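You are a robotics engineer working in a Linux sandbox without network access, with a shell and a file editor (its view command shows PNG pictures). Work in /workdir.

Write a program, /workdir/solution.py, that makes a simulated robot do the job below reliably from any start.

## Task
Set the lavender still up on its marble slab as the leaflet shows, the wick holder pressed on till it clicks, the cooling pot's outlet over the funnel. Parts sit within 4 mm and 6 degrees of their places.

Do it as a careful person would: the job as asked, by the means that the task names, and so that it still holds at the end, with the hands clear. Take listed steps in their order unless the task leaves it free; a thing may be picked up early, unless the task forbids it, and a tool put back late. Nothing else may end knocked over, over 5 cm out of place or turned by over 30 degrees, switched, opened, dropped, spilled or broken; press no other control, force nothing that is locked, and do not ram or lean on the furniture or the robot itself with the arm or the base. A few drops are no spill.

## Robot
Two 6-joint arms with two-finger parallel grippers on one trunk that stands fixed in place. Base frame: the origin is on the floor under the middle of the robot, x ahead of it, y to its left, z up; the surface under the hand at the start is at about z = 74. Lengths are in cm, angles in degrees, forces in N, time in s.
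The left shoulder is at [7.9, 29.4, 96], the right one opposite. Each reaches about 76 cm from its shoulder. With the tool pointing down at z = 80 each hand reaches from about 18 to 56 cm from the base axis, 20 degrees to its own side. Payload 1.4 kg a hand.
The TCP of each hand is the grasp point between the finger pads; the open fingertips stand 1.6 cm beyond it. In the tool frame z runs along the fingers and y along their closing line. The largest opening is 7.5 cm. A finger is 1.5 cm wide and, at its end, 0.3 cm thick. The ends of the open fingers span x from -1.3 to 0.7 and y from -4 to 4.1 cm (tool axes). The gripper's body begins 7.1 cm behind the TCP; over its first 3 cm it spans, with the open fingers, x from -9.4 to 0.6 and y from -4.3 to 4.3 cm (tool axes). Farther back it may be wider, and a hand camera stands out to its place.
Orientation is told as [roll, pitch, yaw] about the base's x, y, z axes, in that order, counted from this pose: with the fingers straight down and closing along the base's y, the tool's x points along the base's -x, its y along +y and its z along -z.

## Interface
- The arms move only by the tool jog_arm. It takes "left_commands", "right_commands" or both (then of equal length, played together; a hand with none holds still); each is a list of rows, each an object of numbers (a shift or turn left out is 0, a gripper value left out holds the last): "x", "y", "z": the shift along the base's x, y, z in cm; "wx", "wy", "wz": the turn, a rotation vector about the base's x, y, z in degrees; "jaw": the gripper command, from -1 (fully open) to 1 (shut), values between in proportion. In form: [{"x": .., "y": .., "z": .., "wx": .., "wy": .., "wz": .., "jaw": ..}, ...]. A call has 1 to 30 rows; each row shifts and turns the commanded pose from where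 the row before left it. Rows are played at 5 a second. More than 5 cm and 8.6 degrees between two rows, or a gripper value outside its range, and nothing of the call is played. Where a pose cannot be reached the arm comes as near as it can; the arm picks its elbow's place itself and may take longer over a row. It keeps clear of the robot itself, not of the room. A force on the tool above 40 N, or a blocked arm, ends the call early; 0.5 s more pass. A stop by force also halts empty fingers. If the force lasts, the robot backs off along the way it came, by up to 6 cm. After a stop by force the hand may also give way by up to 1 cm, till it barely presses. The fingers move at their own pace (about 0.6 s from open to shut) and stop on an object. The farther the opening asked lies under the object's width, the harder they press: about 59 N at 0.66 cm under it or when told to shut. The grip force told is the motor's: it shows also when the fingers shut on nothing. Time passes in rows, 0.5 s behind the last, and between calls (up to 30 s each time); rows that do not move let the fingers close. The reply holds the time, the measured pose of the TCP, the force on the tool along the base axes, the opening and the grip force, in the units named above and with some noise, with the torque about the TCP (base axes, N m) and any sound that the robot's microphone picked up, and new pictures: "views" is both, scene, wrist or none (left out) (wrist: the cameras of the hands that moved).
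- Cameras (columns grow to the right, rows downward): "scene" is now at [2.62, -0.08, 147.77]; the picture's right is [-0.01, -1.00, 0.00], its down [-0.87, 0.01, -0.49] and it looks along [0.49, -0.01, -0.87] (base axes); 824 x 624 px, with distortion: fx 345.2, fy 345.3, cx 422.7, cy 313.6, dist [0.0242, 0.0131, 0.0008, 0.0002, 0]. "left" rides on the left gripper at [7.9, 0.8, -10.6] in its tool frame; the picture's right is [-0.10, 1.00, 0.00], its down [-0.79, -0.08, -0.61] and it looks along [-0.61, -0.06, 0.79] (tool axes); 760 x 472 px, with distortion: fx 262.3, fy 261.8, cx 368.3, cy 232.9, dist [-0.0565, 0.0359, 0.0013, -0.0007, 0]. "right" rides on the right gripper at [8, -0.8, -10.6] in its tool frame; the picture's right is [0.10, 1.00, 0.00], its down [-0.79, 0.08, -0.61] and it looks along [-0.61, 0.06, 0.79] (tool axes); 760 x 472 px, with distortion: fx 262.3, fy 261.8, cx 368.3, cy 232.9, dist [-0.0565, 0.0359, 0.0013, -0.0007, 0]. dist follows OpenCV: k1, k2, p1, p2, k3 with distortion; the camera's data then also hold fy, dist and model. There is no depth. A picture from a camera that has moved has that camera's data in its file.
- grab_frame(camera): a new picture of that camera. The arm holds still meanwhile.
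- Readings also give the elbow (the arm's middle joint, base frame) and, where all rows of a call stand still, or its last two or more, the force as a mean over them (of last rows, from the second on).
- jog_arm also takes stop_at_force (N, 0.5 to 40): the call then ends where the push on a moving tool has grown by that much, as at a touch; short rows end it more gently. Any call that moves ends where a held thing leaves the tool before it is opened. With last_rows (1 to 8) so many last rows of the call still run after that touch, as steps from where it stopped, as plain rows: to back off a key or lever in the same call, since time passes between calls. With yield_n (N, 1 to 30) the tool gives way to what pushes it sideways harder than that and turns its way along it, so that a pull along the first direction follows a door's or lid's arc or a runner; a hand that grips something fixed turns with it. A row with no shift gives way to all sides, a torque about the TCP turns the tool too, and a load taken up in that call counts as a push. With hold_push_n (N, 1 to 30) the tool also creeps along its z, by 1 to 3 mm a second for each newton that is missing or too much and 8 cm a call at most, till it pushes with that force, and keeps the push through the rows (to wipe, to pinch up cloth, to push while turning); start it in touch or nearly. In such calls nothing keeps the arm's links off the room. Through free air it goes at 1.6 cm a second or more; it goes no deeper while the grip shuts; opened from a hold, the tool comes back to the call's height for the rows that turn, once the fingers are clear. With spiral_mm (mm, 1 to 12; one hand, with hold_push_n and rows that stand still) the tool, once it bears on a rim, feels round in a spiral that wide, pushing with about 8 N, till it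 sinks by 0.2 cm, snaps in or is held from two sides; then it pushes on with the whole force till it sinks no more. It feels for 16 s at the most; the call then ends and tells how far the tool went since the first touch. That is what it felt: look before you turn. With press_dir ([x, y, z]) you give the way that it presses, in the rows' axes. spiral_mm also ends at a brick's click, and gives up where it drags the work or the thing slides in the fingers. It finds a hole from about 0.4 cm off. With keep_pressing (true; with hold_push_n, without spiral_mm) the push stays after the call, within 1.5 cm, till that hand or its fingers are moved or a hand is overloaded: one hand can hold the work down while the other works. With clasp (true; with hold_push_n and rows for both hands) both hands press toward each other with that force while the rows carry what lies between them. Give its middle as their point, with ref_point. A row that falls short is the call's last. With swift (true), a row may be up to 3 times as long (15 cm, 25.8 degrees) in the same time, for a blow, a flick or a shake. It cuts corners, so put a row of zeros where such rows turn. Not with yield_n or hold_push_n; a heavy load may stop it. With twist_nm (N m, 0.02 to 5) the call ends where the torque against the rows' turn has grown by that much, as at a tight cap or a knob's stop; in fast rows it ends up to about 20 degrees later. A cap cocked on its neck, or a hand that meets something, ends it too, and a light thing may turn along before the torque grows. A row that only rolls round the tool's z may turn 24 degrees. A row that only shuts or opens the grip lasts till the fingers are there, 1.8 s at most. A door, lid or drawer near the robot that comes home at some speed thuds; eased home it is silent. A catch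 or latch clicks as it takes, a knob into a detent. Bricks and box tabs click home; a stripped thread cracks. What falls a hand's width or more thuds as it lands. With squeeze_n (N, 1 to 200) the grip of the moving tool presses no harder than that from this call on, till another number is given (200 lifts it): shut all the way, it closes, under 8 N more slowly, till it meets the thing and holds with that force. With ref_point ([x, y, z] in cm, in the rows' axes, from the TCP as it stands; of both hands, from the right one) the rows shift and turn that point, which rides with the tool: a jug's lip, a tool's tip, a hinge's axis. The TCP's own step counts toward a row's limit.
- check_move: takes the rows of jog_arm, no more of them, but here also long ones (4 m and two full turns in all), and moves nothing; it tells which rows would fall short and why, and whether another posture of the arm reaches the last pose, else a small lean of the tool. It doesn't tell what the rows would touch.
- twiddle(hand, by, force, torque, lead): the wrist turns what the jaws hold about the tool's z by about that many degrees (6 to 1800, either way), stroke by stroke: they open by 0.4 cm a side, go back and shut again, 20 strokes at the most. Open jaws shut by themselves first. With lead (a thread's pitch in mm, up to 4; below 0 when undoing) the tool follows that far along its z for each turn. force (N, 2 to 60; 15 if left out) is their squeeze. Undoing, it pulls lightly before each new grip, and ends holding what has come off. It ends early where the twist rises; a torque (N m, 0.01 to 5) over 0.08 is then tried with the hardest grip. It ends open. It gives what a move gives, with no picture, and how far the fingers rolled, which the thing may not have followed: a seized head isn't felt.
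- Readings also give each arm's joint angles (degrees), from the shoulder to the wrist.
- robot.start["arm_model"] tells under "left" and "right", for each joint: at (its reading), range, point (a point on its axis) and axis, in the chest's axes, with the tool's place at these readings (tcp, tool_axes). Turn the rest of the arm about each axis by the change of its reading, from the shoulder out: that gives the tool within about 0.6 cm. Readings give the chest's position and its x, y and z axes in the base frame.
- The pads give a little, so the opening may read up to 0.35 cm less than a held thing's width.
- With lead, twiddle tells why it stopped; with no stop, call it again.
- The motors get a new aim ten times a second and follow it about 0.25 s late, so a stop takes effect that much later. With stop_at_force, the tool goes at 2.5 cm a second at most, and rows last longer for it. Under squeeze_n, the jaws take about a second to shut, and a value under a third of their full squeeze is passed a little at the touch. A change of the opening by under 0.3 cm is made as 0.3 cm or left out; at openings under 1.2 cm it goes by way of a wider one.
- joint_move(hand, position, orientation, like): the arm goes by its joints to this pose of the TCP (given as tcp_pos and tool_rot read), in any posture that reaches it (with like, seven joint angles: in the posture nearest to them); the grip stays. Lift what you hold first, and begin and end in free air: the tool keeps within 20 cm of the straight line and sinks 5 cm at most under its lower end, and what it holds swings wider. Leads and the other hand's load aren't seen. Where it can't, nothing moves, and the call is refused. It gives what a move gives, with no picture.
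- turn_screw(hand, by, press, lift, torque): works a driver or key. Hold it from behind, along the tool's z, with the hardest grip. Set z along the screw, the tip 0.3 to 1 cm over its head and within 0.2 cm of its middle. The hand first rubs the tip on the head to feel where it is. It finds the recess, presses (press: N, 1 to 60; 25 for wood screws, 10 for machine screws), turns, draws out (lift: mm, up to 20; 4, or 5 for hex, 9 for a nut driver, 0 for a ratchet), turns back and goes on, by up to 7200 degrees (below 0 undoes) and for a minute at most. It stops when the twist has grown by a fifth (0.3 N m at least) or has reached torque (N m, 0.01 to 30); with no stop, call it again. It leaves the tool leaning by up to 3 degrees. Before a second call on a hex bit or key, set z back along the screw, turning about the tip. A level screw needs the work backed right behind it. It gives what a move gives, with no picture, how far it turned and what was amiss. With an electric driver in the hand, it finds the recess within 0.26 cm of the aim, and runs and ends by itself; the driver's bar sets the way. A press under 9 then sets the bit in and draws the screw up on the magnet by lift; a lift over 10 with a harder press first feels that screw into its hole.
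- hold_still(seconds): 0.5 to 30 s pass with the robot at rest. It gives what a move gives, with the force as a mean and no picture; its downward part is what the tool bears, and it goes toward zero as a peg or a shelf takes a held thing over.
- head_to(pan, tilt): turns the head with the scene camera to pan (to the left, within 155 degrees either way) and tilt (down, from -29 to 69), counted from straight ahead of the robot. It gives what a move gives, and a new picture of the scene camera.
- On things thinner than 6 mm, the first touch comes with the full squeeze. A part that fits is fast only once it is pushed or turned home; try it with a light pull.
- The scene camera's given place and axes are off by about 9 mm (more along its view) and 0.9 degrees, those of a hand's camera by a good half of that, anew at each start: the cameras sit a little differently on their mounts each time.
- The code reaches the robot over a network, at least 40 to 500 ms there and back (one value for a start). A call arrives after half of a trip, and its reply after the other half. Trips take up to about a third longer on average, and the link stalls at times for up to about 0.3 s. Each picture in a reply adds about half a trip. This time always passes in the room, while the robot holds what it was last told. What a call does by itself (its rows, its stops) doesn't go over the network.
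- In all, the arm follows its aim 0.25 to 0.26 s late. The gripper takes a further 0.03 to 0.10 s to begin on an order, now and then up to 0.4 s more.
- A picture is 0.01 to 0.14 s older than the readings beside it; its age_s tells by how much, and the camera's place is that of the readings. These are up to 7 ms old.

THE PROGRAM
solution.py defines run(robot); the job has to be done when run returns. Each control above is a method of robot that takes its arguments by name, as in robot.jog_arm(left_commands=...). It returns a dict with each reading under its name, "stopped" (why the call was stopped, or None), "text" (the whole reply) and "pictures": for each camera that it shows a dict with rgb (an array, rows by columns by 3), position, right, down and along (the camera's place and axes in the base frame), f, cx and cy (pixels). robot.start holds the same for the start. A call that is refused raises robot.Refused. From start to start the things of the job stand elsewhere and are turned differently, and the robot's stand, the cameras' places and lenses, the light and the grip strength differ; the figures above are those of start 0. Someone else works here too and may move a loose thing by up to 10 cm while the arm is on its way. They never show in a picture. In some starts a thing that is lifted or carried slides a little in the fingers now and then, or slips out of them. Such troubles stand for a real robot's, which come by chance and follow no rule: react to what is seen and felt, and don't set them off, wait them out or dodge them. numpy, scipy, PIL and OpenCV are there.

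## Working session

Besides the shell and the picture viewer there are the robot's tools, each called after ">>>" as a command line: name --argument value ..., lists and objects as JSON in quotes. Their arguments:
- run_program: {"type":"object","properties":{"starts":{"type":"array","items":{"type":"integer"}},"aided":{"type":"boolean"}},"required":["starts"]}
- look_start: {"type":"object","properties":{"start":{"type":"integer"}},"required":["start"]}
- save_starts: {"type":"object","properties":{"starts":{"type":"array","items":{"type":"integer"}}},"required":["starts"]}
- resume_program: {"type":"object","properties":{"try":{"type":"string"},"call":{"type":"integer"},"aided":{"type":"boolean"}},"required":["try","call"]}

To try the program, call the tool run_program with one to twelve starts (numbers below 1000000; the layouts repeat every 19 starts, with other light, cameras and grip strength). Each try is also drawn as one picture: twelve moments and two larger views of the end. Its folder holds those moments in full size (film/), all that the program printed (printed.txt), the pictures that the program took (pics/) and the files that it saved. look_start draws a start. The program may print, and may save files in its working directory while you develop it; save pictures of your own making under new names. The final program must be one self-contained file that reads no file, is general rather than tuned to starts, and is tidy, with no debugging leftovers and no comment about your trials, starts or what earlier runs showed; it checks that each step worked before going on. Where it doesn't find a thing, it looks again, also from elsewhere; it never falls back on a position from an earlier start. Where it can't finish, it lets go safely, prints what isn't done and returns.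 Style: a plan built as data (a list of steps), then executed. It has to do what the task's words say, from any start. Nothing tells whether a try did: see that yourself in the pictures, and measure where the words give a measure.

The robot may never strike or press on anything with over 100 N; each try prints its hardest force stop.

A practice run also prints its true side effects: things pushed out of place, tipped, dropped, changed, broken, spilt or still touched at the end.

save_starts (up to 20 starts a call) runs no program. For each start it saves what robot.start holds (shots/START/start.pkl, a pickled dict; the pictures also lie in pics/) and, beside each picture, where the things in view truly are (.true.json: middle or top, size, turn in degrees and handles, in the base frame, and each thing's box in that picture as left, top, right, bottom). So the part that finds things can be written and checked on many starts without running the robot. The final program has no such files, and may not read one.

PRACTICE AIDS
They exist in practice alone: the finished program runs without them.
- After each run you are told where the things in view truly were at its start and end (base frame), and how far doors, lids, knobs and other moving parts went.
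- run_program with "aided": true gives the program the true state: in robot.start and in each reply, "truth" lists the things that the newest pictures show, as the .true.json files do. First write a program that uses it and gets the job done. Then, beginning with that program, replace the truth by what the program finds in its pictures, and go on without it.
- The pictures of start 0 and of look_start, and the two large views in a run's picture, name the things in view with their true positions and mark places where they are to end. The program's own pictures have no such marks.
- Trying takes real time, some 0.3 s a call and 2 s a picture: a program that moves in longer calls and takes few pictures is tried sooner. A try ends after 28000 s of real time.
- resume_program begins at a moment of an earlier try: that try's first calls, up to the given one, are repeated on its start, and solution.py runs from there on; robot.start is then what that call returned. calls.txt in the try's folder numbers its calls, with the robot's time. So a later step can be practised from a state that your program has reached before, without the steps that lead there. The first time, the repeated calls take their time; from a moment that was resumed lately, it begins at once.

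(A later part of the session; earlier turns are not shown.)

View /workdir/pics/a.png

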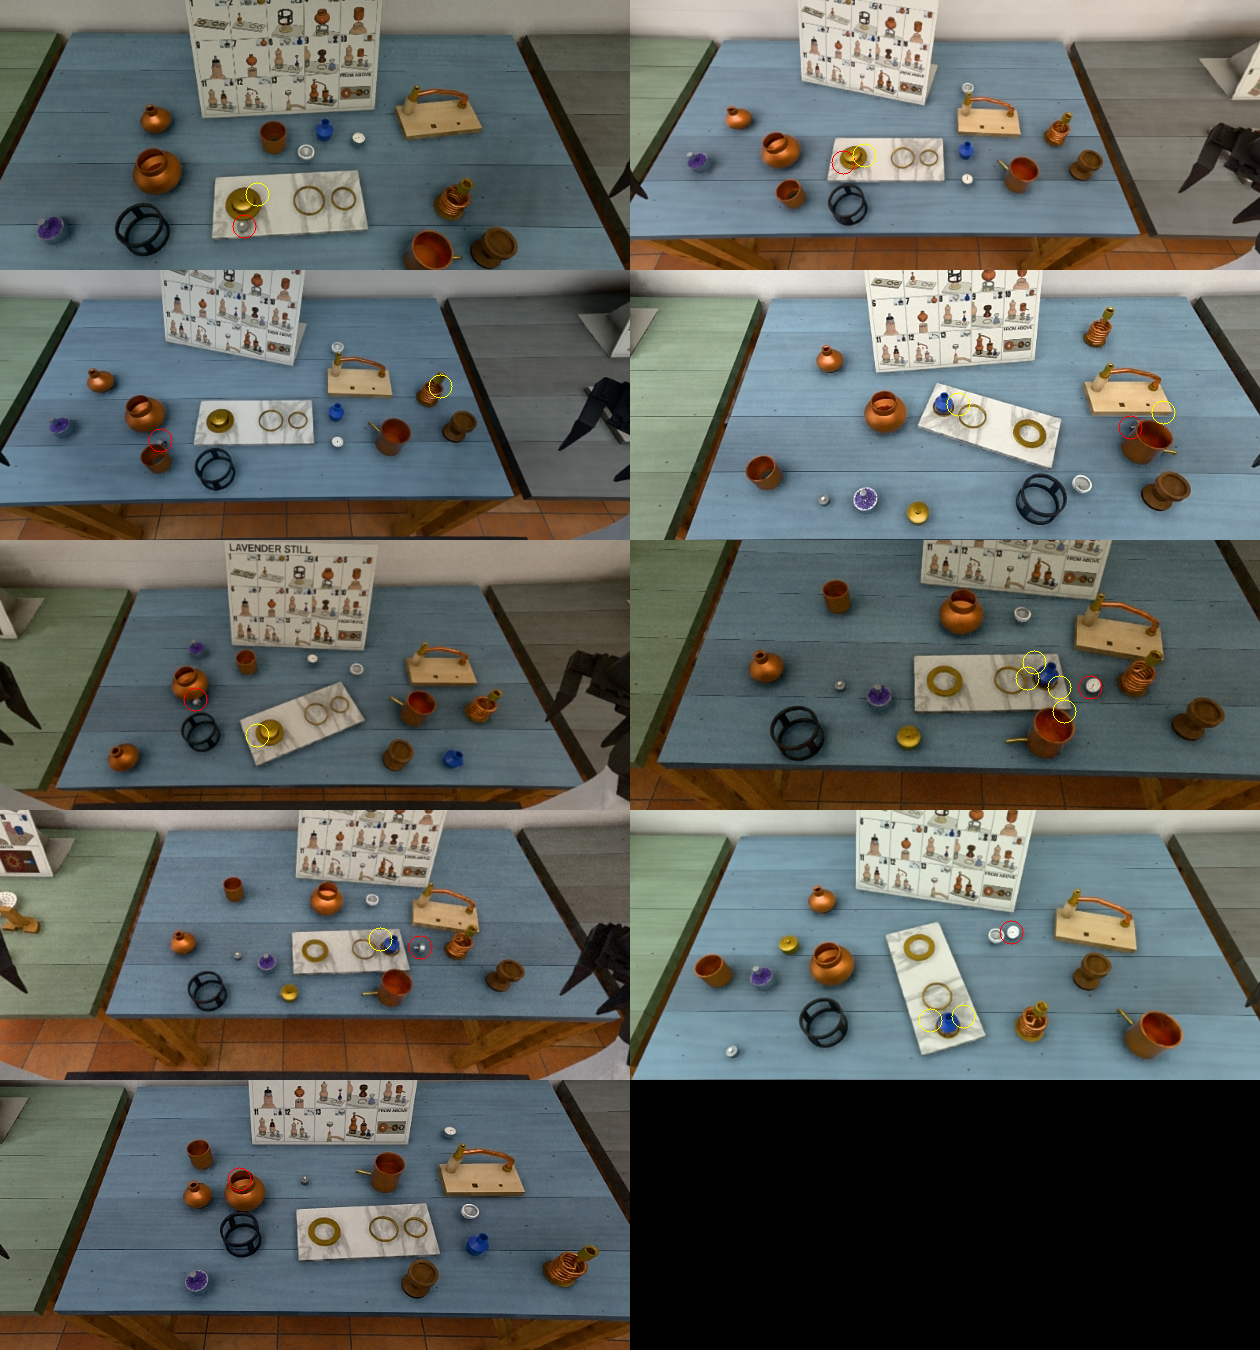

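```bash
cd /workdir/dev; wc -l src/*.py; cat src/80_job.py
```

```text
   306 src/10_geometry.py
   122 src/20_arm.py
   195 src/30_kit.py
   244 src/40_sight.py
   100 src/42_fit.py
   133 src/45_find.py
   113 src/47_fallen.py
   126 src/50_belief.py
   139 src/55_scene.py
   177 src/60_control.py
   105 src/70_plan.py
   229 src/72_grips.py
   477 src/80_job.py
  2466 total


# ------------------------------------------------------------------------------------ the job

# Tool poses from which the left hand surveys its side of the table: x, y, z, azimuth, pitch.
VANTAGES = [(38, 26, 101, -20, 10), (49, 40, 97, 35, 30), (43, 6, 99, -55, 35), (33, 22, 95, 25, -10)]
# The spaces that the arms keep out of as long as the slab or the leaflet has not been seen.
UNSEEN = {"slab": Part("table", [Block("table", (26, -60, TABLE), (90, 60, TABLE + 13))]),
          "leaflet": Part("table", [Block("table", (60, -45, TABLE), (90, 45, TABLE + 30))])}
# How far from the middle of its seat a part is lowered, try after try.
SEEKING = 0.22 * np.array([(0, 0, 0), (0, 0, 0), (-1, 0, 0), (1, 0, 0), (0, 1, 0), (0, -1, 0)])
SHOVED = spreads((1.0, 1.0, 0), (0, 0, 3))
JOSTLED = spreads(0.2, 1)
SETTLED = spreads(0.3, (5, 5, 2))
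UPSET = spreads((0.7, 0.7, 0.25), (5, 5, 0))
# The forces of one press after another, and how each swells and ebbs from row to row.
PRESSES = (19, 25, 31, 37)
SWELL = np.r_[np.linspace(0.1, 1, 10), 1, 1, np.linspace(0.8, 0, 5)]
PATIENCE = 18


class Job:
    """Works through the plan with both arms, one at a time."""

    def __init__(self, robot, plan):
        self.robot, self.plan, self.scene, self.random = robot, plan, Scene(), np.random.default_rng(0)
        self.arms = {hand: Arm(robot, self.scene, hand) for hand in SIDES}
        self.done, self.doubtful, self.transfer = [], set(), None
        self.lost, self.losses, self.rest_slid = {}, Counter(), False

    # Moving about.

    def held(self, arm):
        return next((name for name in self.scene.things if self.scene.carriers[name] == arm.hand), None)

    def room(self, arm, opening):
        held = self.held(arm)
        load = apply(self.scene.frames[held], KIT[held].skin) if held else np.zeros((0, 3))
        things = self.scene.placed(held) + [(UNSEEN[name], np.eye(4)) for name in self.scene.missing if name in UNSEEN]
        return Room(self.scene, arm.hand, things, opening, load, self.arms[OTHER[arm.hand]].joints)

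    def go(self, arm, posture, opening=None, look=False):
        """Takes an arm, with what it holds, to a posture along a free route."""
        if not self.held(arm):
            arm.catch_up()
        route = self.room(arm, max(arm.opening, opening or 0)).route(arm.joints, posture, self.random)
        arm.travel(*route, opening=opening, look=look)

    def park(self, arm):
        if abs(arm.joints - PARKED[arm.hand]).max() > 4:
            self.go(arm, PARKED[arm.hand])

    # Looking.

    def is_gone(self, name, found):
        """Whether a thing that ought to be in plain view is not there."""
        return found and found.outline.share > 0.6 and found.quality < 0.15 and self.scene.presence(name, found) < 0.2

    def lose(self, name, touched=False):
        """Forgets where a part is. One that was touched, or was lost before, may have fallen."""
        self.losses[name] += 1 + touched
        self.lost[name] = self.scene.frame(name)
        self.done = [step for step in self.done if step.part != name or step.clicks]
        for each in ("pipe", "pipe rest") if name in ("pipe", "pipe rest") else (name,):
            if each == name or not (self.scene.carriers[each] or each in self.built or is_fallen(self.scene.frame(each))):
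                self.scene.lose(each)

    @property
    def built(self):
        return {name for step in self.done for name in (step.part, step.onto)}

    def study(self, arm, name, mishap=None):
        """Learns from the picture that came with the arm's last move; returns the named part's fit."""
        camera = arm.hand + " camera"
        fits = self.scene.see(self.scene.view(camera, arm.reply["pictures"][arm.hand]), camera, name, mishap)
        for other in fits.keys() - self.built - {name, self.held(arm)}:
            if self.is_gone(other, fits[other]):
                self.lose(other)
        return fits.get(name)

    def sight(self, arm, name, mishap=None, touched=False):
        """Studies the last picture, which has to show the named part unless that is hidden."""
        found = self.study(arm, name, mishap)
        if found and found.quality < 0.2:
            self.lose(name, touched)
            raise Trouble(f"the {name} is not where it should be")

    def watch(self, arm, tilt=2.5):
        """Studies the last picture for how the held part lies in the fingers."""
        name, step = self.held(arm), self.transfer.step
        if not self.grips(arm):
            raise Trouble(f"the {name} has slipped out")
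        twists = bool(KIT[name].period)
        self.scene.doubt(name, self.scene.slip(name, 0.1, 0.035, 0.5, 0.3, 2 * twists))
        self.study(arm, name, self.scene.slip(name, 0.5, (0.2, 0.1, 0.2), 9, tilt, 9 * twists))
        if step.onto in self.scene.missing:
            raise Trouble(f"the {step.onto} has been moved")

    def search(self, camera, picture):
        """Looks all over a picture for the missing parts that stand on the table; returns the view."""
        scene, view = self.scene, self.scene.view(camera, picture)
        if scene.missing:
            known = {name: scene.frame(name) for name in scene.things}
            for name, frame in survey(view, scene.missing, known).items():
                scene.add(name, frame)
        scene.see(view, camera)
        return view

    def search_from_head(self):
        """Forgets the things that the head sees to be gone, and looks for all that are missing."""
        for arm in self.arms.values():
            self.park(arm)
        picture = self.robot.head_to(pan=0, tilt=57)["pictures"]["scene"]
        if "head" not in self.scene.frames:
            self.scene.put("head", View(picture).eye, spreads((0.7, 0.7, 0.9), 0.7))
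        view = self.scene.view("head", picture)
        for name in [step.part for step in reversed(self.plan)]:
            if name in self.scene.things and self.is_gone(name, self.scene.try_fit(view, "head", name, JOSTLED)):
                self.lose(name, touched=name in self.built)
        return self.search("head", picture)

    def peer(self, arm, tool):
        """The picture that an open hand takes at a pose; None if it has no room there."""
        self.park(self.arms[OTHER[arm.hand]])
        with suppress(Trouble):
            posture = arm.posture(tool)
            if self.room(arm, WIDEST).gaps(posture[None])[1].min() > TRAVEL_GAP:
                self.go(arm, posture, WIDEST, look=True)
                return arm.reply["pictures"][arm.hand]
        return None

    def tour(self):
        """Takes each hand to its vantages, and yields it with the pictures that it takes there."""
        for (hand, side), (x, y, z, azimuth, pitch) in product(SIDES.items(), VANTAGES):
            if picture := self.peer(self.arms[hand], pose((x, y * side, z), aim(float(azimuth * side), float(pitch)))):
                yield hand, picture

    def close_views(self, spot, distance):
        """Yields views of a spot from the handiest places, each from a new side."""
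        sights = []
        for hand, tool, sight in lookouts(self.scene, spot, distance):
            if all(sight @ other < 0.82 for other in sights) and (picture := self.peer(self.arms[hand], tool)):
                sights.append(sight)
                view = self.scene.view(hand + " camera", picture)
                self.scene.see(view, hand + " camera")
                yield view

    def leads(self, name, last, overview):
        """Yields the spots at which a lost part may be, the likeliest first."""
        yield from likely_spots(overview, name, last, self.scene.placed())[:12]
        yield apply(last, KIT[name].mark)[0]
        if "slab" in self.scene.things:
            yield from apply(self.scene.frame("slab"), np.array([(-10, 0, 2), (0, 0, 2), (10, 0, 2)]))
        for hand, picture in self.tour():
            yield from likely_spots(self.scene.view(hand + " camera", picture), name, last, self.scene.placed())[:1]

    def track_down(self, name, last, overview):
        """Looks closely at one spot after another, till it is plain where and how a lost part rests."""
        scene, tried, hunches = self.scene, [], [last, self.scene.frame(name)]
        scene.lose(name)
        for spot in self.leads(name, last, overview):
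            if any(norm((spot - other)[:2]) < 4.5 for other in tried):
                continue
            tried.append(spot)
            views = list(islice(self.close_views(spot, 5.5 + 1.2 * KIT[name].radius), 2))
            score, frame = recognise(views, name, spot, scene.placed(), hunches) if views else (0, None)
            if score > RECOGNISED:
                if frame[2, 3] < TABLE + 0.4 and lean(frame) < 7:
                    scene.add(name, standing((*frame[:2, 3], TABLE), heading(frame[:3, 0])))
                else:
                    scene.add(name, frame, spreads((0.6, 0.6, 0.2), 3))
                for view in views:
                    if name in scene.unsure:
                        scene.check_yaw(view, name)
                return

    def find(self, needed):
        """Looks for the missing parts with the head, and then for the lost and needed ones with the hands."""
        if set(self.scene.missing) - {"leaflet"}:
            overview = self.search_from_head()
            for name, last in list(self.lost.items()):
                if name not in LARGE and (self.losses[name] > 1 or name in self.scene.missing):
                    self.track_down(name, last, overview)
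                if name in self.scene.things or name not in needed:
                    del self.lost[name]
        pictures = self.tour()
        while needed.intersection(self.scene.missing) and (seen := next(pictures, None)):
            self.search(seen[0] + " camera", seen[1])
        for name in needed.intersection(self.scene.missing):
            self.lost.setdefault(name, standing((45, 0, TABLE)))
            raise Trouble(f"the {name} is nowhere to be seen")

    def check_tip(self, name):
        """Looks at a part from up to three sides, till it is plain which way its tip points."""
        views = islice(self.close_views(apply(self.scene.frame(name), KIT[name].mark)[0], 14), 3)
        while KIT[name].tip and name in self.scene.unsure and next(views, None):
            pass

    def get_to_know(self):
        """Finds the parts, and the errors of each arm from how the table looks to its camera."""
        for arm in self.arms.values():
            self.scene.see_fingers(arm.hand, self.robot.start["pictures"][arm.hand])
        self.search_from_head()
        for hand, picture in self.tour():
            self.scene.see_fingers(hand, picture)
            self.search(hand + " camera", picture)

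    # Taking and giving.

    def grips(self, arm):
        return arm.opening > self.transfer.grip.width / 2.5

    def take_hold(self, arm):
        """Lines the open hand up with the part by sight and grips it."""
        transfer, scene = self.transfer, self.scene
        name, grip = transfer.step.part, transfer.grip
        part, planned = KIT[name], scene.frame(name)

        def tool(lift):
            return drawn_back(scene.frame(name) @ transfer.tool, lift, transfer.axial)

        scene.tried.append((arm.hand, tool(0)))
        self.park(self.arms[OTHER[arm.hand]])
        self.go(arm, arm.posture(tool(transfer.rise)), grip.opening, look=True)
        scene.doubt(name, SHOVED)
        self.sight(arm, name)
        cost = self.room(arm, grip.opening).awkwardness(tool(0)[None], (0, 1.5, transfer.rise), 0.1, transfer.axial)
        if np.isinf(cost).any() or norm(apply(scene.frame(name), part.skin) - apply(planned, part.skin)).max() > 1.2:
            raise Trouble(f"the {name} stands elsewhere than it seemed")
        arm.glide(tool(transfer.rise - 1), tool(0.7), look=True)
        self.sight(arm, name, SHOVED)
        arm.glide(tool(0), stride=0.5)
        arm.trim(tool(0), PAD, np.array([1, 1.2, 0.8, 3, 3, 3]), 0.17, tries=3)
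        arm.set_opening(0, squeeze_n=grip.squeeze)
        if not (self.grips(arm) and -0.5 < arm.opening - grip.width < 0.35):
            self.lose(name, touched=True)
            raise Trouble(f"the fingers did not close on the {name} as they should")
        scene.gripped(name, arm.hand, grip)
        self.doubtful.discard(name)

    def pick(self, arm):
        """Grips the part and lifts it."""
        self.take_hold(arm)
        name = self.held(arm)
        arm.bear(KIT[name].weight, apply(self.scene.frames[name], KIT[name].middle)[0], doubt=0.25)
        arm.glide(raised(arm.tool, 1.2), raised(arm.tool, self.transfer.rise), look=True)
        self.watch(arm, tilt=6)

    def slide(self, arm):
        """Grips the empty pipe rest by its post and slides it aside on the table."""
        self.take_hold(arm)
        self.rest_slid = True
        way = (seat(self.scene, self.transfer.step) - self.scene.frame("pipe rest"))[:3, 3] * LEVEL
        arm.glide(pose(LEEWAY * unit(way)) @ arm.tool, stride=0.5)
        self.release(arm)
        self.sight(arm, "pipe rest", SHOVED)

    def carry(self, arm):
        """Takes the held part to above its seat; if it has shifted in the fingers on the way, plans anew."""
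        step = self.transfer.step
        for _ in range(3):
            landing = Landing(arm, self.transfer)
            if np.isinf(landing.cost):
                raise Trouble(f"the {step.part} hangs so that it can't be put in its place")
            planned = landing.tool(0)
            self.go(arm, arm.posture(landing.tool(step.approach)), look=True)
            self.watch(arm)
            if norm(motion_between(planned, landing.tool(0)) * (1, 1, 1, 15, 15, 15)) < 1.3:
                break
        return landing

    def lower(self, arm, landing, aside):
        """Lines the held part up just above its seat and lowers it; tells whether it went in."""
        step = landing.step
        arm.glide(landing.tool(step.approach - 0.7), landing.tool(step.depth + 0.6), look=True)
        arm.bear(arm.load, arm.load_point)
        self.watch(arm)
        landing.poise(aside)
        landing.sink()
        arm.look()
        self.watch(arm)
        return self.press(arm, landing) if step.clicks else landing.height < step.entered

    def press(self, arm, landing):
        """Presses the held part down and eases off again, harder each time, till it clicks."""
        resting, home, load = arm.joints, raised(arm.tool, -landing.height), arm.load
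        for force in PRESSES:
            with suppress(Trouble):
                if not arm.clicked:
                    arm.push(resting, 3 + (force - 3) * SWELL, landing.foot)
        arm.bear(load)
        arm.follow(np.array([arm.posture(home) if arm.clicked else resting] * 2))
        return arm.clicked

    def place(self, arm):
        """Puts the held part into its seat, lets it go and looks at it.

        Where it doesn't go in, what it is to stand on may sit askew; then that step is done over.
        """
        landing = self.carry(arm)
        onto = landing.step.onto
        below = next((step for step in self.done if step.part == onto), None)
        for aside in SEEKING:
            if self.lower(arm, landing, aside):
                self.release(arm)
                return self.sight(arm, landing.name, SETTLED, touched=True)
            arm.glide(raised(arm.tool, landing.step.approach - 0.7 - landing.height), look=True)
            found = self.study(arm, onto, UPSET) if below else None
            if found and self.is_gone(onto, found):
                self.lose(onto, touched=True)
            if below and not self.is_done(below):
                break
        if below:
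            self.done.remove(below)
            self.doubtful.add(onto)
        raise Trouble(f"the {landing.name} does not go into its seat")

    def release(self, arm):
        """Lets the held part rest in its seat, opens and draws the hand up."""
        step = self.transfer.step
        self.scene.seated(step, seat(self.scene, step))
        if arm.load > 0.5:
            arm.push(arm.joints, np.linspace(-arm.load, 0, 4)[1:], arm.load_point)
        arm.bear(0)
        arm.set_opening(self.transfer.grip.opening)
        arm.glide(drawn_back(arm.tool, self.transfer.rise, self.transfer.axial), look=True)

    # Mishaps.

    def lift(self, arm, height):
        """Lifts a hand by a height, or as far as it easily goes."""
        lifts = [raised(arm.tool, share * height) for share in (1, 0.7, 0.45, 0.25, 0.12)]
        for tool in islice((tool for tool in lifts if joint_room(self.scene.posture(arm.hand, tool)) > 2), 1):
            arm.glide(tool)

    def withdraw(self, arm):
        """Opens a hand and lifts it; what it held has to be looked for."""
        if self.held(arm):
            self.lose(self.held(arm), touched=True)
        arm.bear(0)
        arm.set_opening(max(arm.opening, self.transfer.grip.opening))
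        self.lift(arm, 11)

    def set_down(self, arm):
        """Puts the held part on a free place, from where it can be gripped anew."""
        stops = [stop for lying in (False, True) for stop in islice(stopovers(self.scene, self.held(arm), self.random, lying), 30)]
        landings = [Landing(arm, replace(self.transfer, step=stop)) for stop in stops]
        best = min(landings, key=lambda landing: landing.cost + 5 * bool(landing.step.lie), default=None)
        if not best or np.isinf(best.cost):
            return self.shed(arm)
        self.transfer = best.transfer
        self.place(arm)

    def shed(self, arm):
        """Lets the held part go just above a free place on the table, as upright as the arm can hold it there."""
        name, room = self.held(arm), self.room(arm, WIDEST)
        axes = aim(*np.meshgrid(np.arange(0, 360, 45.0), np.arange(-15, 55, 15.0))).reshape(-1, 3, 3)
        lowest = (np.vstack([room.load, FINGERTIP]) @ axes[:, 2].T).min(0)
        spots = self.random.uniform((33, -35, TABLE + 0.6), (58, 35, TABLE + 0.6), (60, 1, 3))
        tools = pose(spots - np.outer(lowest, UP), axes).reshape(-1, 4, 4)
        held = tools @ self.scene.frames[name]
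        middles = apply(held, KIT[name].middle)[:, 0]
        gaps = np.min([part.distance(local(frame, middles)) for part, frame in room.things], axis=0) - KIT[name].radius
        costs = room.awkwardness(tools, (0, 6)) + 0.1 * lean(held) + 2 * np.maximum(4 - gaps, 0)
        if np.isinf(costs.min()):
            raise Trouble(f"there is no room for the {name}")
        tool = tools[costs.argmin()]
        self.go(arm, arm.posture(raised(tool, 6)))
        arm.glide(raised(tool, -0.3), stride=0.8)
        self.withdraw(arm)

    def recover(self):
        """Leaves the working hand empty and in free air."""
        arm = self.arms[self.transfer.hand]
        if self.held(arm) in (None, "pipe rest") or not self.grips(arm):
            self.withdraw(arm)
        elif self.transfer.step.clicks and arm.clicked:
            self.release(arm)
        else:
            self.lift(arm, 1.5)
            put_away = self.set_down if self.transfer.step in self.plan else self.shed
            put_away(arm)
        self.transfer = None

    def leave(self):
        """Puts down what is still held and takes the hands away."""
        for _ in range(4):
            with suppress(Trouble):
                if self.transfer:
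                    self.recover()
                for arm in self.arms.values():
                    self.park(arm)

    # The plan.

    def is_done(self, step):
        """Whether a part has clicked home or, for the others, sits upright in the middle of its seat."""
        if step.clicks:
            return any(arm.clicked for arm in self.arms.values())
        if {step.part, step.onto} - set(self.scene.things) or self.scene.carriers[step.part] or step.part in self.doubtful:
            return False
        frame, goal, part = self.scene.frame(step.part), seat(self.scene, step), KIT[step.part]
        turn = wrapped(heading(frame[:3, 0]) - heading(goal[:3, 0]), part.period or 1)
        off = apply(frame, part.feet) - apply(goal, part.feet)
        return norm(off[:, :2]).max() < 0.38 and abs(off[:, 2]).max() < 0.35 and max(lean(frame), abs(turn)) < 4.5

    @property
    def to_do(self):
        return [step for step in self.plan if step not in self.done]

    @property
    def movable(self):
        """The parts that still wait on the table, and the pipe rest when it is empty and has not been moved yet."""
        names = [step.part for step in self.to_do[1:] if step.part not in self.built]
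        names += ["pipe rest"] * ("pipe" in self.built and not self.rest_slid)
        frames = {name: self.scene.frame(name) for name in names if name in self.scene.things}
        return [name for name, frame in frames.items() if frame[2, 3] < TABLE + 0.3 and not is_fallen(frame)]

    def choose(self, step):
        """The next transfer for a step: of its part or, where that is hemmed in, of a neighbour."""
        transfer = next_transfer(self.scene, step, self.random)
        if not transfer or transfer.cost > BEARABLE:
            transfer = clearing(self.scene, step.part, self.movable, self.random) or transfer
        if not transfer:
            self.lose(step.part)
            raise Trouble(f"no arm can take the {step.part} to its place")
        return transfer

    def attempt(self, step):
        """Takes the part of a step to its seat or a stopover, from wherever it is by now, or makes room for that."""
        if self.transfer:
            self.recover()
        if not self.is_done(step):
            self.find({step.part, step.onto})
            self.check_tip(step.part)
        if step != self.to_do[0]:
            return
        if not self.is_done(step):
            self.transfer = self.choose(step)
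            arm = self.arms[self.transfer.hand]
            if self.transfer.step.part == "pipe rest":
                self.slide(arm)
            else:
                self.pick(arm)
                self.place(arm)
            self.transfer = None
        if self.is_done(step):
            self.done.append(step)
            for arm in self.arms.values():
                arm.clicked = False

    def carry_out(self):
        """Does the steps in their order, and goes on to the next only when one is seen to be done."""
        attempts = Counter()
        while self.to_do:
            step = self.to_do[0]
            attempts[step] += 1
            if attempts[step] > PATIENCE:
                raise Trouble(f"the {step.part} does not get to its place")
            try:
                self.attempt(step)
                if not self.to_do:
                    self.search_from_head()
            except Trouble as trouble:
                print(f"Trouble with the {step.part}: {trouble}.")


def run(robot):
    job = Job(robot, PLAN)
    try:
        job.get_to_know()
        job.carry_out()
    except (Trouble, robot.Refused, np.linalg.LinAlgError) as trouble:
        print(f"Stopped: {trouble}.")
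        job.leave()
    undone = [f"{step.part} onto {step.onto}" for step in job.to_do]
    print("Not done: " + ", ".join(undone) + "." if undone else "The still is set up.")
```

```bash
cd /workdir/dev; cat src/47_fallen.py; cat src/70_plan.py
```

```text
# ------------------------------------------------------------------- finding parts that have fallen

TILTS = (30, 60, 90, 120, 150, 180)
ROUGHLY = spreads(0.4, 8)
BETWEEN_VIEWS = spreads(0.15, 0.5)
UNDECIDED = 0.42
RECOGNISED = 0.58


def onto_tops(spots, things):
    """The spots, raised onto the slab or the board of the pipe rest where these cover them."""
    for part, frame in things:
        if part in (KIT["slab"], KIT["pipe rest"]):
            board = part.shapes[0]
            spots = spots + np.outer(board.distance(local(frame, spots + 0.5 * UP)) < 0, board.high[2] * UP)
    return spots


def can_rest(part, frame, things, play):
    """Whether a part in this pose neither floats nor reaches into anything by more than the play."""
    skin = apply(frame, part.skin)
    gap = min([skin[:, 2].min() - TABLE] + [other.distance(local(place, skin)).min() for other, place in things])
    return -play < gap < play + 0.3


def rummage(view, name, spots, things, tilts):
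    """Likely poses, with their scores, of a part that may stand, lie or lean at these tilts at one of the spots."""
    part, found = KIT[name], []
    paint = np.maximum(view.paint(part.paint), (1 - view.paint("table")) / 3)
    spots = onto_tops(spots, things)
    spots = spots[view.shows(spots) & open_spots(view, spots, things)]
    leaning = [(tilt, part.lying[0][1]) for tilt in tilts if all(abs(tilt - side) > 12 for side, _ in part.lying)]
    for rest in [(0, 0), *part.lying, *leaning]:
        yaws = range(0, 360, 12 if name == "pipe" else 24) if rest[0] % 180 else yaws_to_try(name)
        found += candidates(view, spots, part, part.resting(*rest), yaws, paint, 14)
    return sorted((each for each in found if can_rest(part, each[1], things, 1.6)), key=first, reverse=True)


def inner_spots(overview, things):
    """The spots of the table top that are clear of its edges and of the leaflet, whose lines mimic parts."""
    spots = table_spots(overview)
    if len(spots):
        rim = cv2.convexHull(spots[:, :2].astype(np.float32))
        spots = spots[[cv2.pointPolygonTest(rim, (x, y), True) > 1.5 for x, y, _ in spots.tolist()]]
    for part, frame in things:
        if part is KIT["leaflet"]:
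            spots = spots[part.distance(local(frame, spots)) > 2]
    return spots


def novelty(view, earlier, name, spots, moved):
    """For each spot, how much of a part of this size has turned up there since an earlier view from the same place.

    The things that are known to have moved are left out.
    """
    usual = np.clip(view.tones, cv2.erode(earlier.tones, None), cv2.dilate(earlier.tones, None))
    change = ramp(norm(view.tones - usual), 0.03, 0.08) * view.free * (1 - view.paint("table"))
    for part, frame in moved:
        for shape in part.shapes:
            hull = cv2.convexHull(np.round(view.pixels(apply(frame @ shape.frame, shape.skin(0.5)))).astype(np.int32))
            cv2.fillConvexPoly(change, hull, 0)
            cv2.polylines(change, [hull], True, 0, 5)
    size = min(KIT[name].radius, 4)
    scale = view.focal[0] / np.median(norm(spots - view.eye[:3, 3]))
    amounts = cv2.GaussianBlur(change, (0, 0), 0.6 * size * scale)
    return view.sample(amounts, view.pixels(spots + 0.6 * size * UP))


def hiding_places(view, spots, things):
    """Which of the spots are free, but hidden from a view."""
    free = np.all([part.distance(local(frame, spots + 0.9 * UP)) > 0.8 for part, frame in things], axis=0)
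    return free & ~open_spots(view, spots, things)


def distinct(part, frames):
    """The poses that differ from all before them."""
    kept = []
    for frame in frames:
        if all(norm(apply(frame, part.middle) - apply(other, part.middle)) > 1.2 or frame[:3, 2] @ other[:3, 2] < 0.96
               or (part.period and frame[:3, 0] @ other[:3, 0] < 0.5) for other in kept):
            kept.append(frame)
            yield frame


def recognise(views, name, spots, things, hunches):
    """How well close views show a part that may have fallen at one of some spots, and its pose.

    The hunches are poses to be tried in any case. Upright poses win where it is close.
    """
    part, tilts = KIT[name], () if name in ("pipe", "trivet") else TILTS
    views = [view.without(things) for view in views]

    def is_there(frame):
        return norm((spots - apply(frame, part.mark))[:, :2]).min() < 0.8

    def judged(frame, views):
        lever = carried(frame[:3, 3] - apply(frame, part.middle)[0])
        spread, scores = lever @ ROUGHLY @ lever.T, dict.fromkeys(views, UNDECIDED)
        for view in views * 2:
            if found := fit(view, part, frame, spread, things):
                score = found.quality + 0.8 * paint_score(view, part, found.frame, 2, things).max()
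                scores[view] = UNDECIDED + (score - UNDECIDED) * min(1, found.outline.share + 0.2)
                frame, spread = found.frame, np.linalg.inv(np.linalg.inv(spread) + found.evidence(frame)[0]) + BETWEEN_VIEWS
        return np.mean(list(scores.values())) + 0.04 * (not is_fallen(frame)), frame

    found = [judged(hunch, views) for hunch in hunches if is_there(hunch)]
    for k, view in enumerate(views):
        frames = [frame for _, frame in rummage(view, name, spots, things, tilts)]
        judgements = [judged(frame, views[k:] + views[:k]) for frame in islice(distinct(part, frames), 10)]
        found += [each for each in judgements if is_there(each[1]) and can_rest(part, each[1], things, 0.7)]
    return max(found, key=first, default=(0, None))


# ----------------------------------------------------------------------------------- planning

FAR = 4.0
TRAVEL_GAP = 2.6
PACE = np.array([0.2, 0.2, 0.16, 0.13, 0.13, 0.13])
TRUNK = Part("black", [Block("black", (-12, -46, 70), (17.3, 46, 87)), Block("black", (-6, -7, 87), (7, 7, 155)),
                       *(rod("black", (6, 30 * side, 87), (6, 30 * side, 100), 8.5) for side in SIDES.values())])
PARKED = {hand: LINKAGES[hand].solve(pose((25, 48 * side, 100), aim(40.0 * side, 0.0))) for hand, side in SIDES.items()}
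OTHER = {"left": "right", "right": "left"}


class Room:
    """What one arm has to keep clear of, with the opening and the load that it has."""

    def __init__(self, scene, hand, things, opening, load=np.zeros((0, 3)), other_posture=None):
        self.linkage, self.things, self.opening, self.load = LINKAGES[hand], things, opening, load
        self.bias, self.shift = scene.bias(hand, scene.postures[hand][0]), scene.errors[hand][BASE]
        self.tried = [apply(tool, 10 * np.eye(3)) for used, tool in scene.tried if used == hand]
        other = LINKAGES[OTHER[hand]]
        centres, radii = other.spheres(PARKED[OTHER[hand]] if other_posture is None else other_posture, WIDEST)
        self.other_arm = [(centre, radius + 2) for centre, radius in zip(centres, radii) if radius > 3]

    def gaps(self, joints):
        """The spheres' centres at these readings, and how far each is from touching anything."""
        centres, radii = self.linkage.spheres(joints + self.bias, self.opening, self.load)
        centres += self.shift
        points, size = centres.reshape(-1, 3), np.tile(radii, len(joints))
        gap = np.minimum(points[:, 2] - TABLE - size, FAR)
        for part, frame in self.things:
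            near = norm(points - apply(frame, part.middle)) < part.radius + size + FAR
            if near.any():
                gap[near] = np.minimum(gap[near], part.distance(local(frame, points[near])) - size[near])
        for centre, radius in self.other_arm:
            gap = np.minimum(gap, norm(points - centre) - radius - size)
        gap = gap.reshape(centres.shape[:2])
        count = len(radii) - self.linkage.limb_count
        hand = centres[:, :count]
        own = [TRUNK.distance(hand.reshape(-1, 3)).reshape(-1, count)]
        own += [norm(hand - centres[:, k, None]) - radii[k] + 1 for k in range(count, count + 8)]
        gap[:, :count] = np.minimum(gap[:, :count], np.min(own, axis=0) - radii[:count])
        return centres, gap

    def awkwardness(self, tools, lifts, care=1.0, axial=False):
        """How ill the arm is placed at tool poses and drawn back from them; infinite where it can't be there."""
        spare, slant = np.inf, 180 - lean(tools)
        for along_fingers in (False, True)[:1 + axial]:
            ways = pose(-self.shift) @ drawn_back(tools[..., None, :, :], np.array(lifts), along_fingers)
            joints = self.linkage.solve(ways) - self.bias
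            spare = np.minimum(spare, joint_room(joints).min(-1))
        bend = joints[..., 2].min(-1) - JOINT_LOW[2]
        cost = 3 * np.exp(-abs(spare) / 9) + 4 * np.exp(-abs(bend) / 14) + 0.5 * (slant / 50) ** 2
        cost += sum(2.5 * np.exp(-norm(apply(tools, 10 * np.eye(3)) - marks).max(-1) / 3) for marks in self.tried)
        cost = np.where((spare > 2.5 * care) & (slant < 92), cost, np.inf)
        within = np.isfinite(cost)
        if within.any():
            gaps = self.gaps(joints[within].reshape(-1, 6))[1].reshape(within.sum(), len(lifts), -1).min(1)
            fingers, rest = np.split(gaps, [2 * len(self.linkage.finger)], axis=1)
            rest = rest.min(1)
            blocked = (fingers.min(1) < 0.08 * care) | (rest < 0.4 * care)
            cramped = 0.1 * np.exp(-abs(fingers) / 0.4).sum(1) + 5 * np.exp(-abs(rest) / 1.1) + 5 * np.exp(-abs(rest) / 0.3)
            cost[within] += np.where(blocked, np.inf, cramped)
        return cost

    def route(self, start, goal, random):
        """Waypoints from one posture to another by a lazily checked road map, and a safe speed."""
        ends = np.array([start, goal])
        end_centres, end_gaps = self.gaps(ends)

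        def clear(postures):
            centres, gap = self.gaps(postures)
            away = norm(centres[:, None] - end_centres)
            return (gap >= np.minimum((end_gaps - 0.25 + 0.1 * margin * away).min(1), margin)).all(1)

        def passable(a, b):
            return clear(np.linspace(a, b, int(abs(b - a) @ PACE * 2) + 3)[1:-1]).all()

        margin = TRAVEL_GAP
        if passable(start, goal):
            return ends, 1.0
        lifts = self.linkage.solve(raised(self.linkage.tool(ends)[:, None], np.array([3, 6, 10, 15, 21, 28])))
        for count, spread, margin in ((50, 0.6, TRAVEL_GAP), (160, 1.0, 1.9), (300, 1.5, 1.2)):
            strays = start + random.uniform(-0.1, 1.1, (count, 1)) * (goal - start)
            strays += spread * random.normal((0, -12, -5, 8, 0, 0), (14, 18, 20, 22, 14, 20), (count, 6))
            nodes = np.vstack([lifts.reshape(-1, 6), strays])
            nodes = nodes[joint_room(nodes) > 2]
            nodes = np.vstack([ends, nodes[clear(nodes)]])
            cost, checked = norm((nodes[:, None] - nodes) * PACE) + 1.0, set()
            cost[0, 1] = cost[1, 0] = np.inf
            for _ in range(120):
                length, before = dijkstra(cost, indices=0, return_predecessors=True)
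                if np.isinf(length[1]):
                    break
                path = [1]
                while path[0] != 0:
                    path.insert(0, before[path[0]])
                for a, b in zip(path, path[1:]):
                    if (a, b) not in checked and not passable(nodes[a], nodes[b]):
                        cost[a, b] = cost[b, a] = np.inf
                        break
                    checked.add((a, b))
                else:
                    return nodes[path], margin / TRAVEL_GAP
        raise Trouble("no free way for the arm")
```

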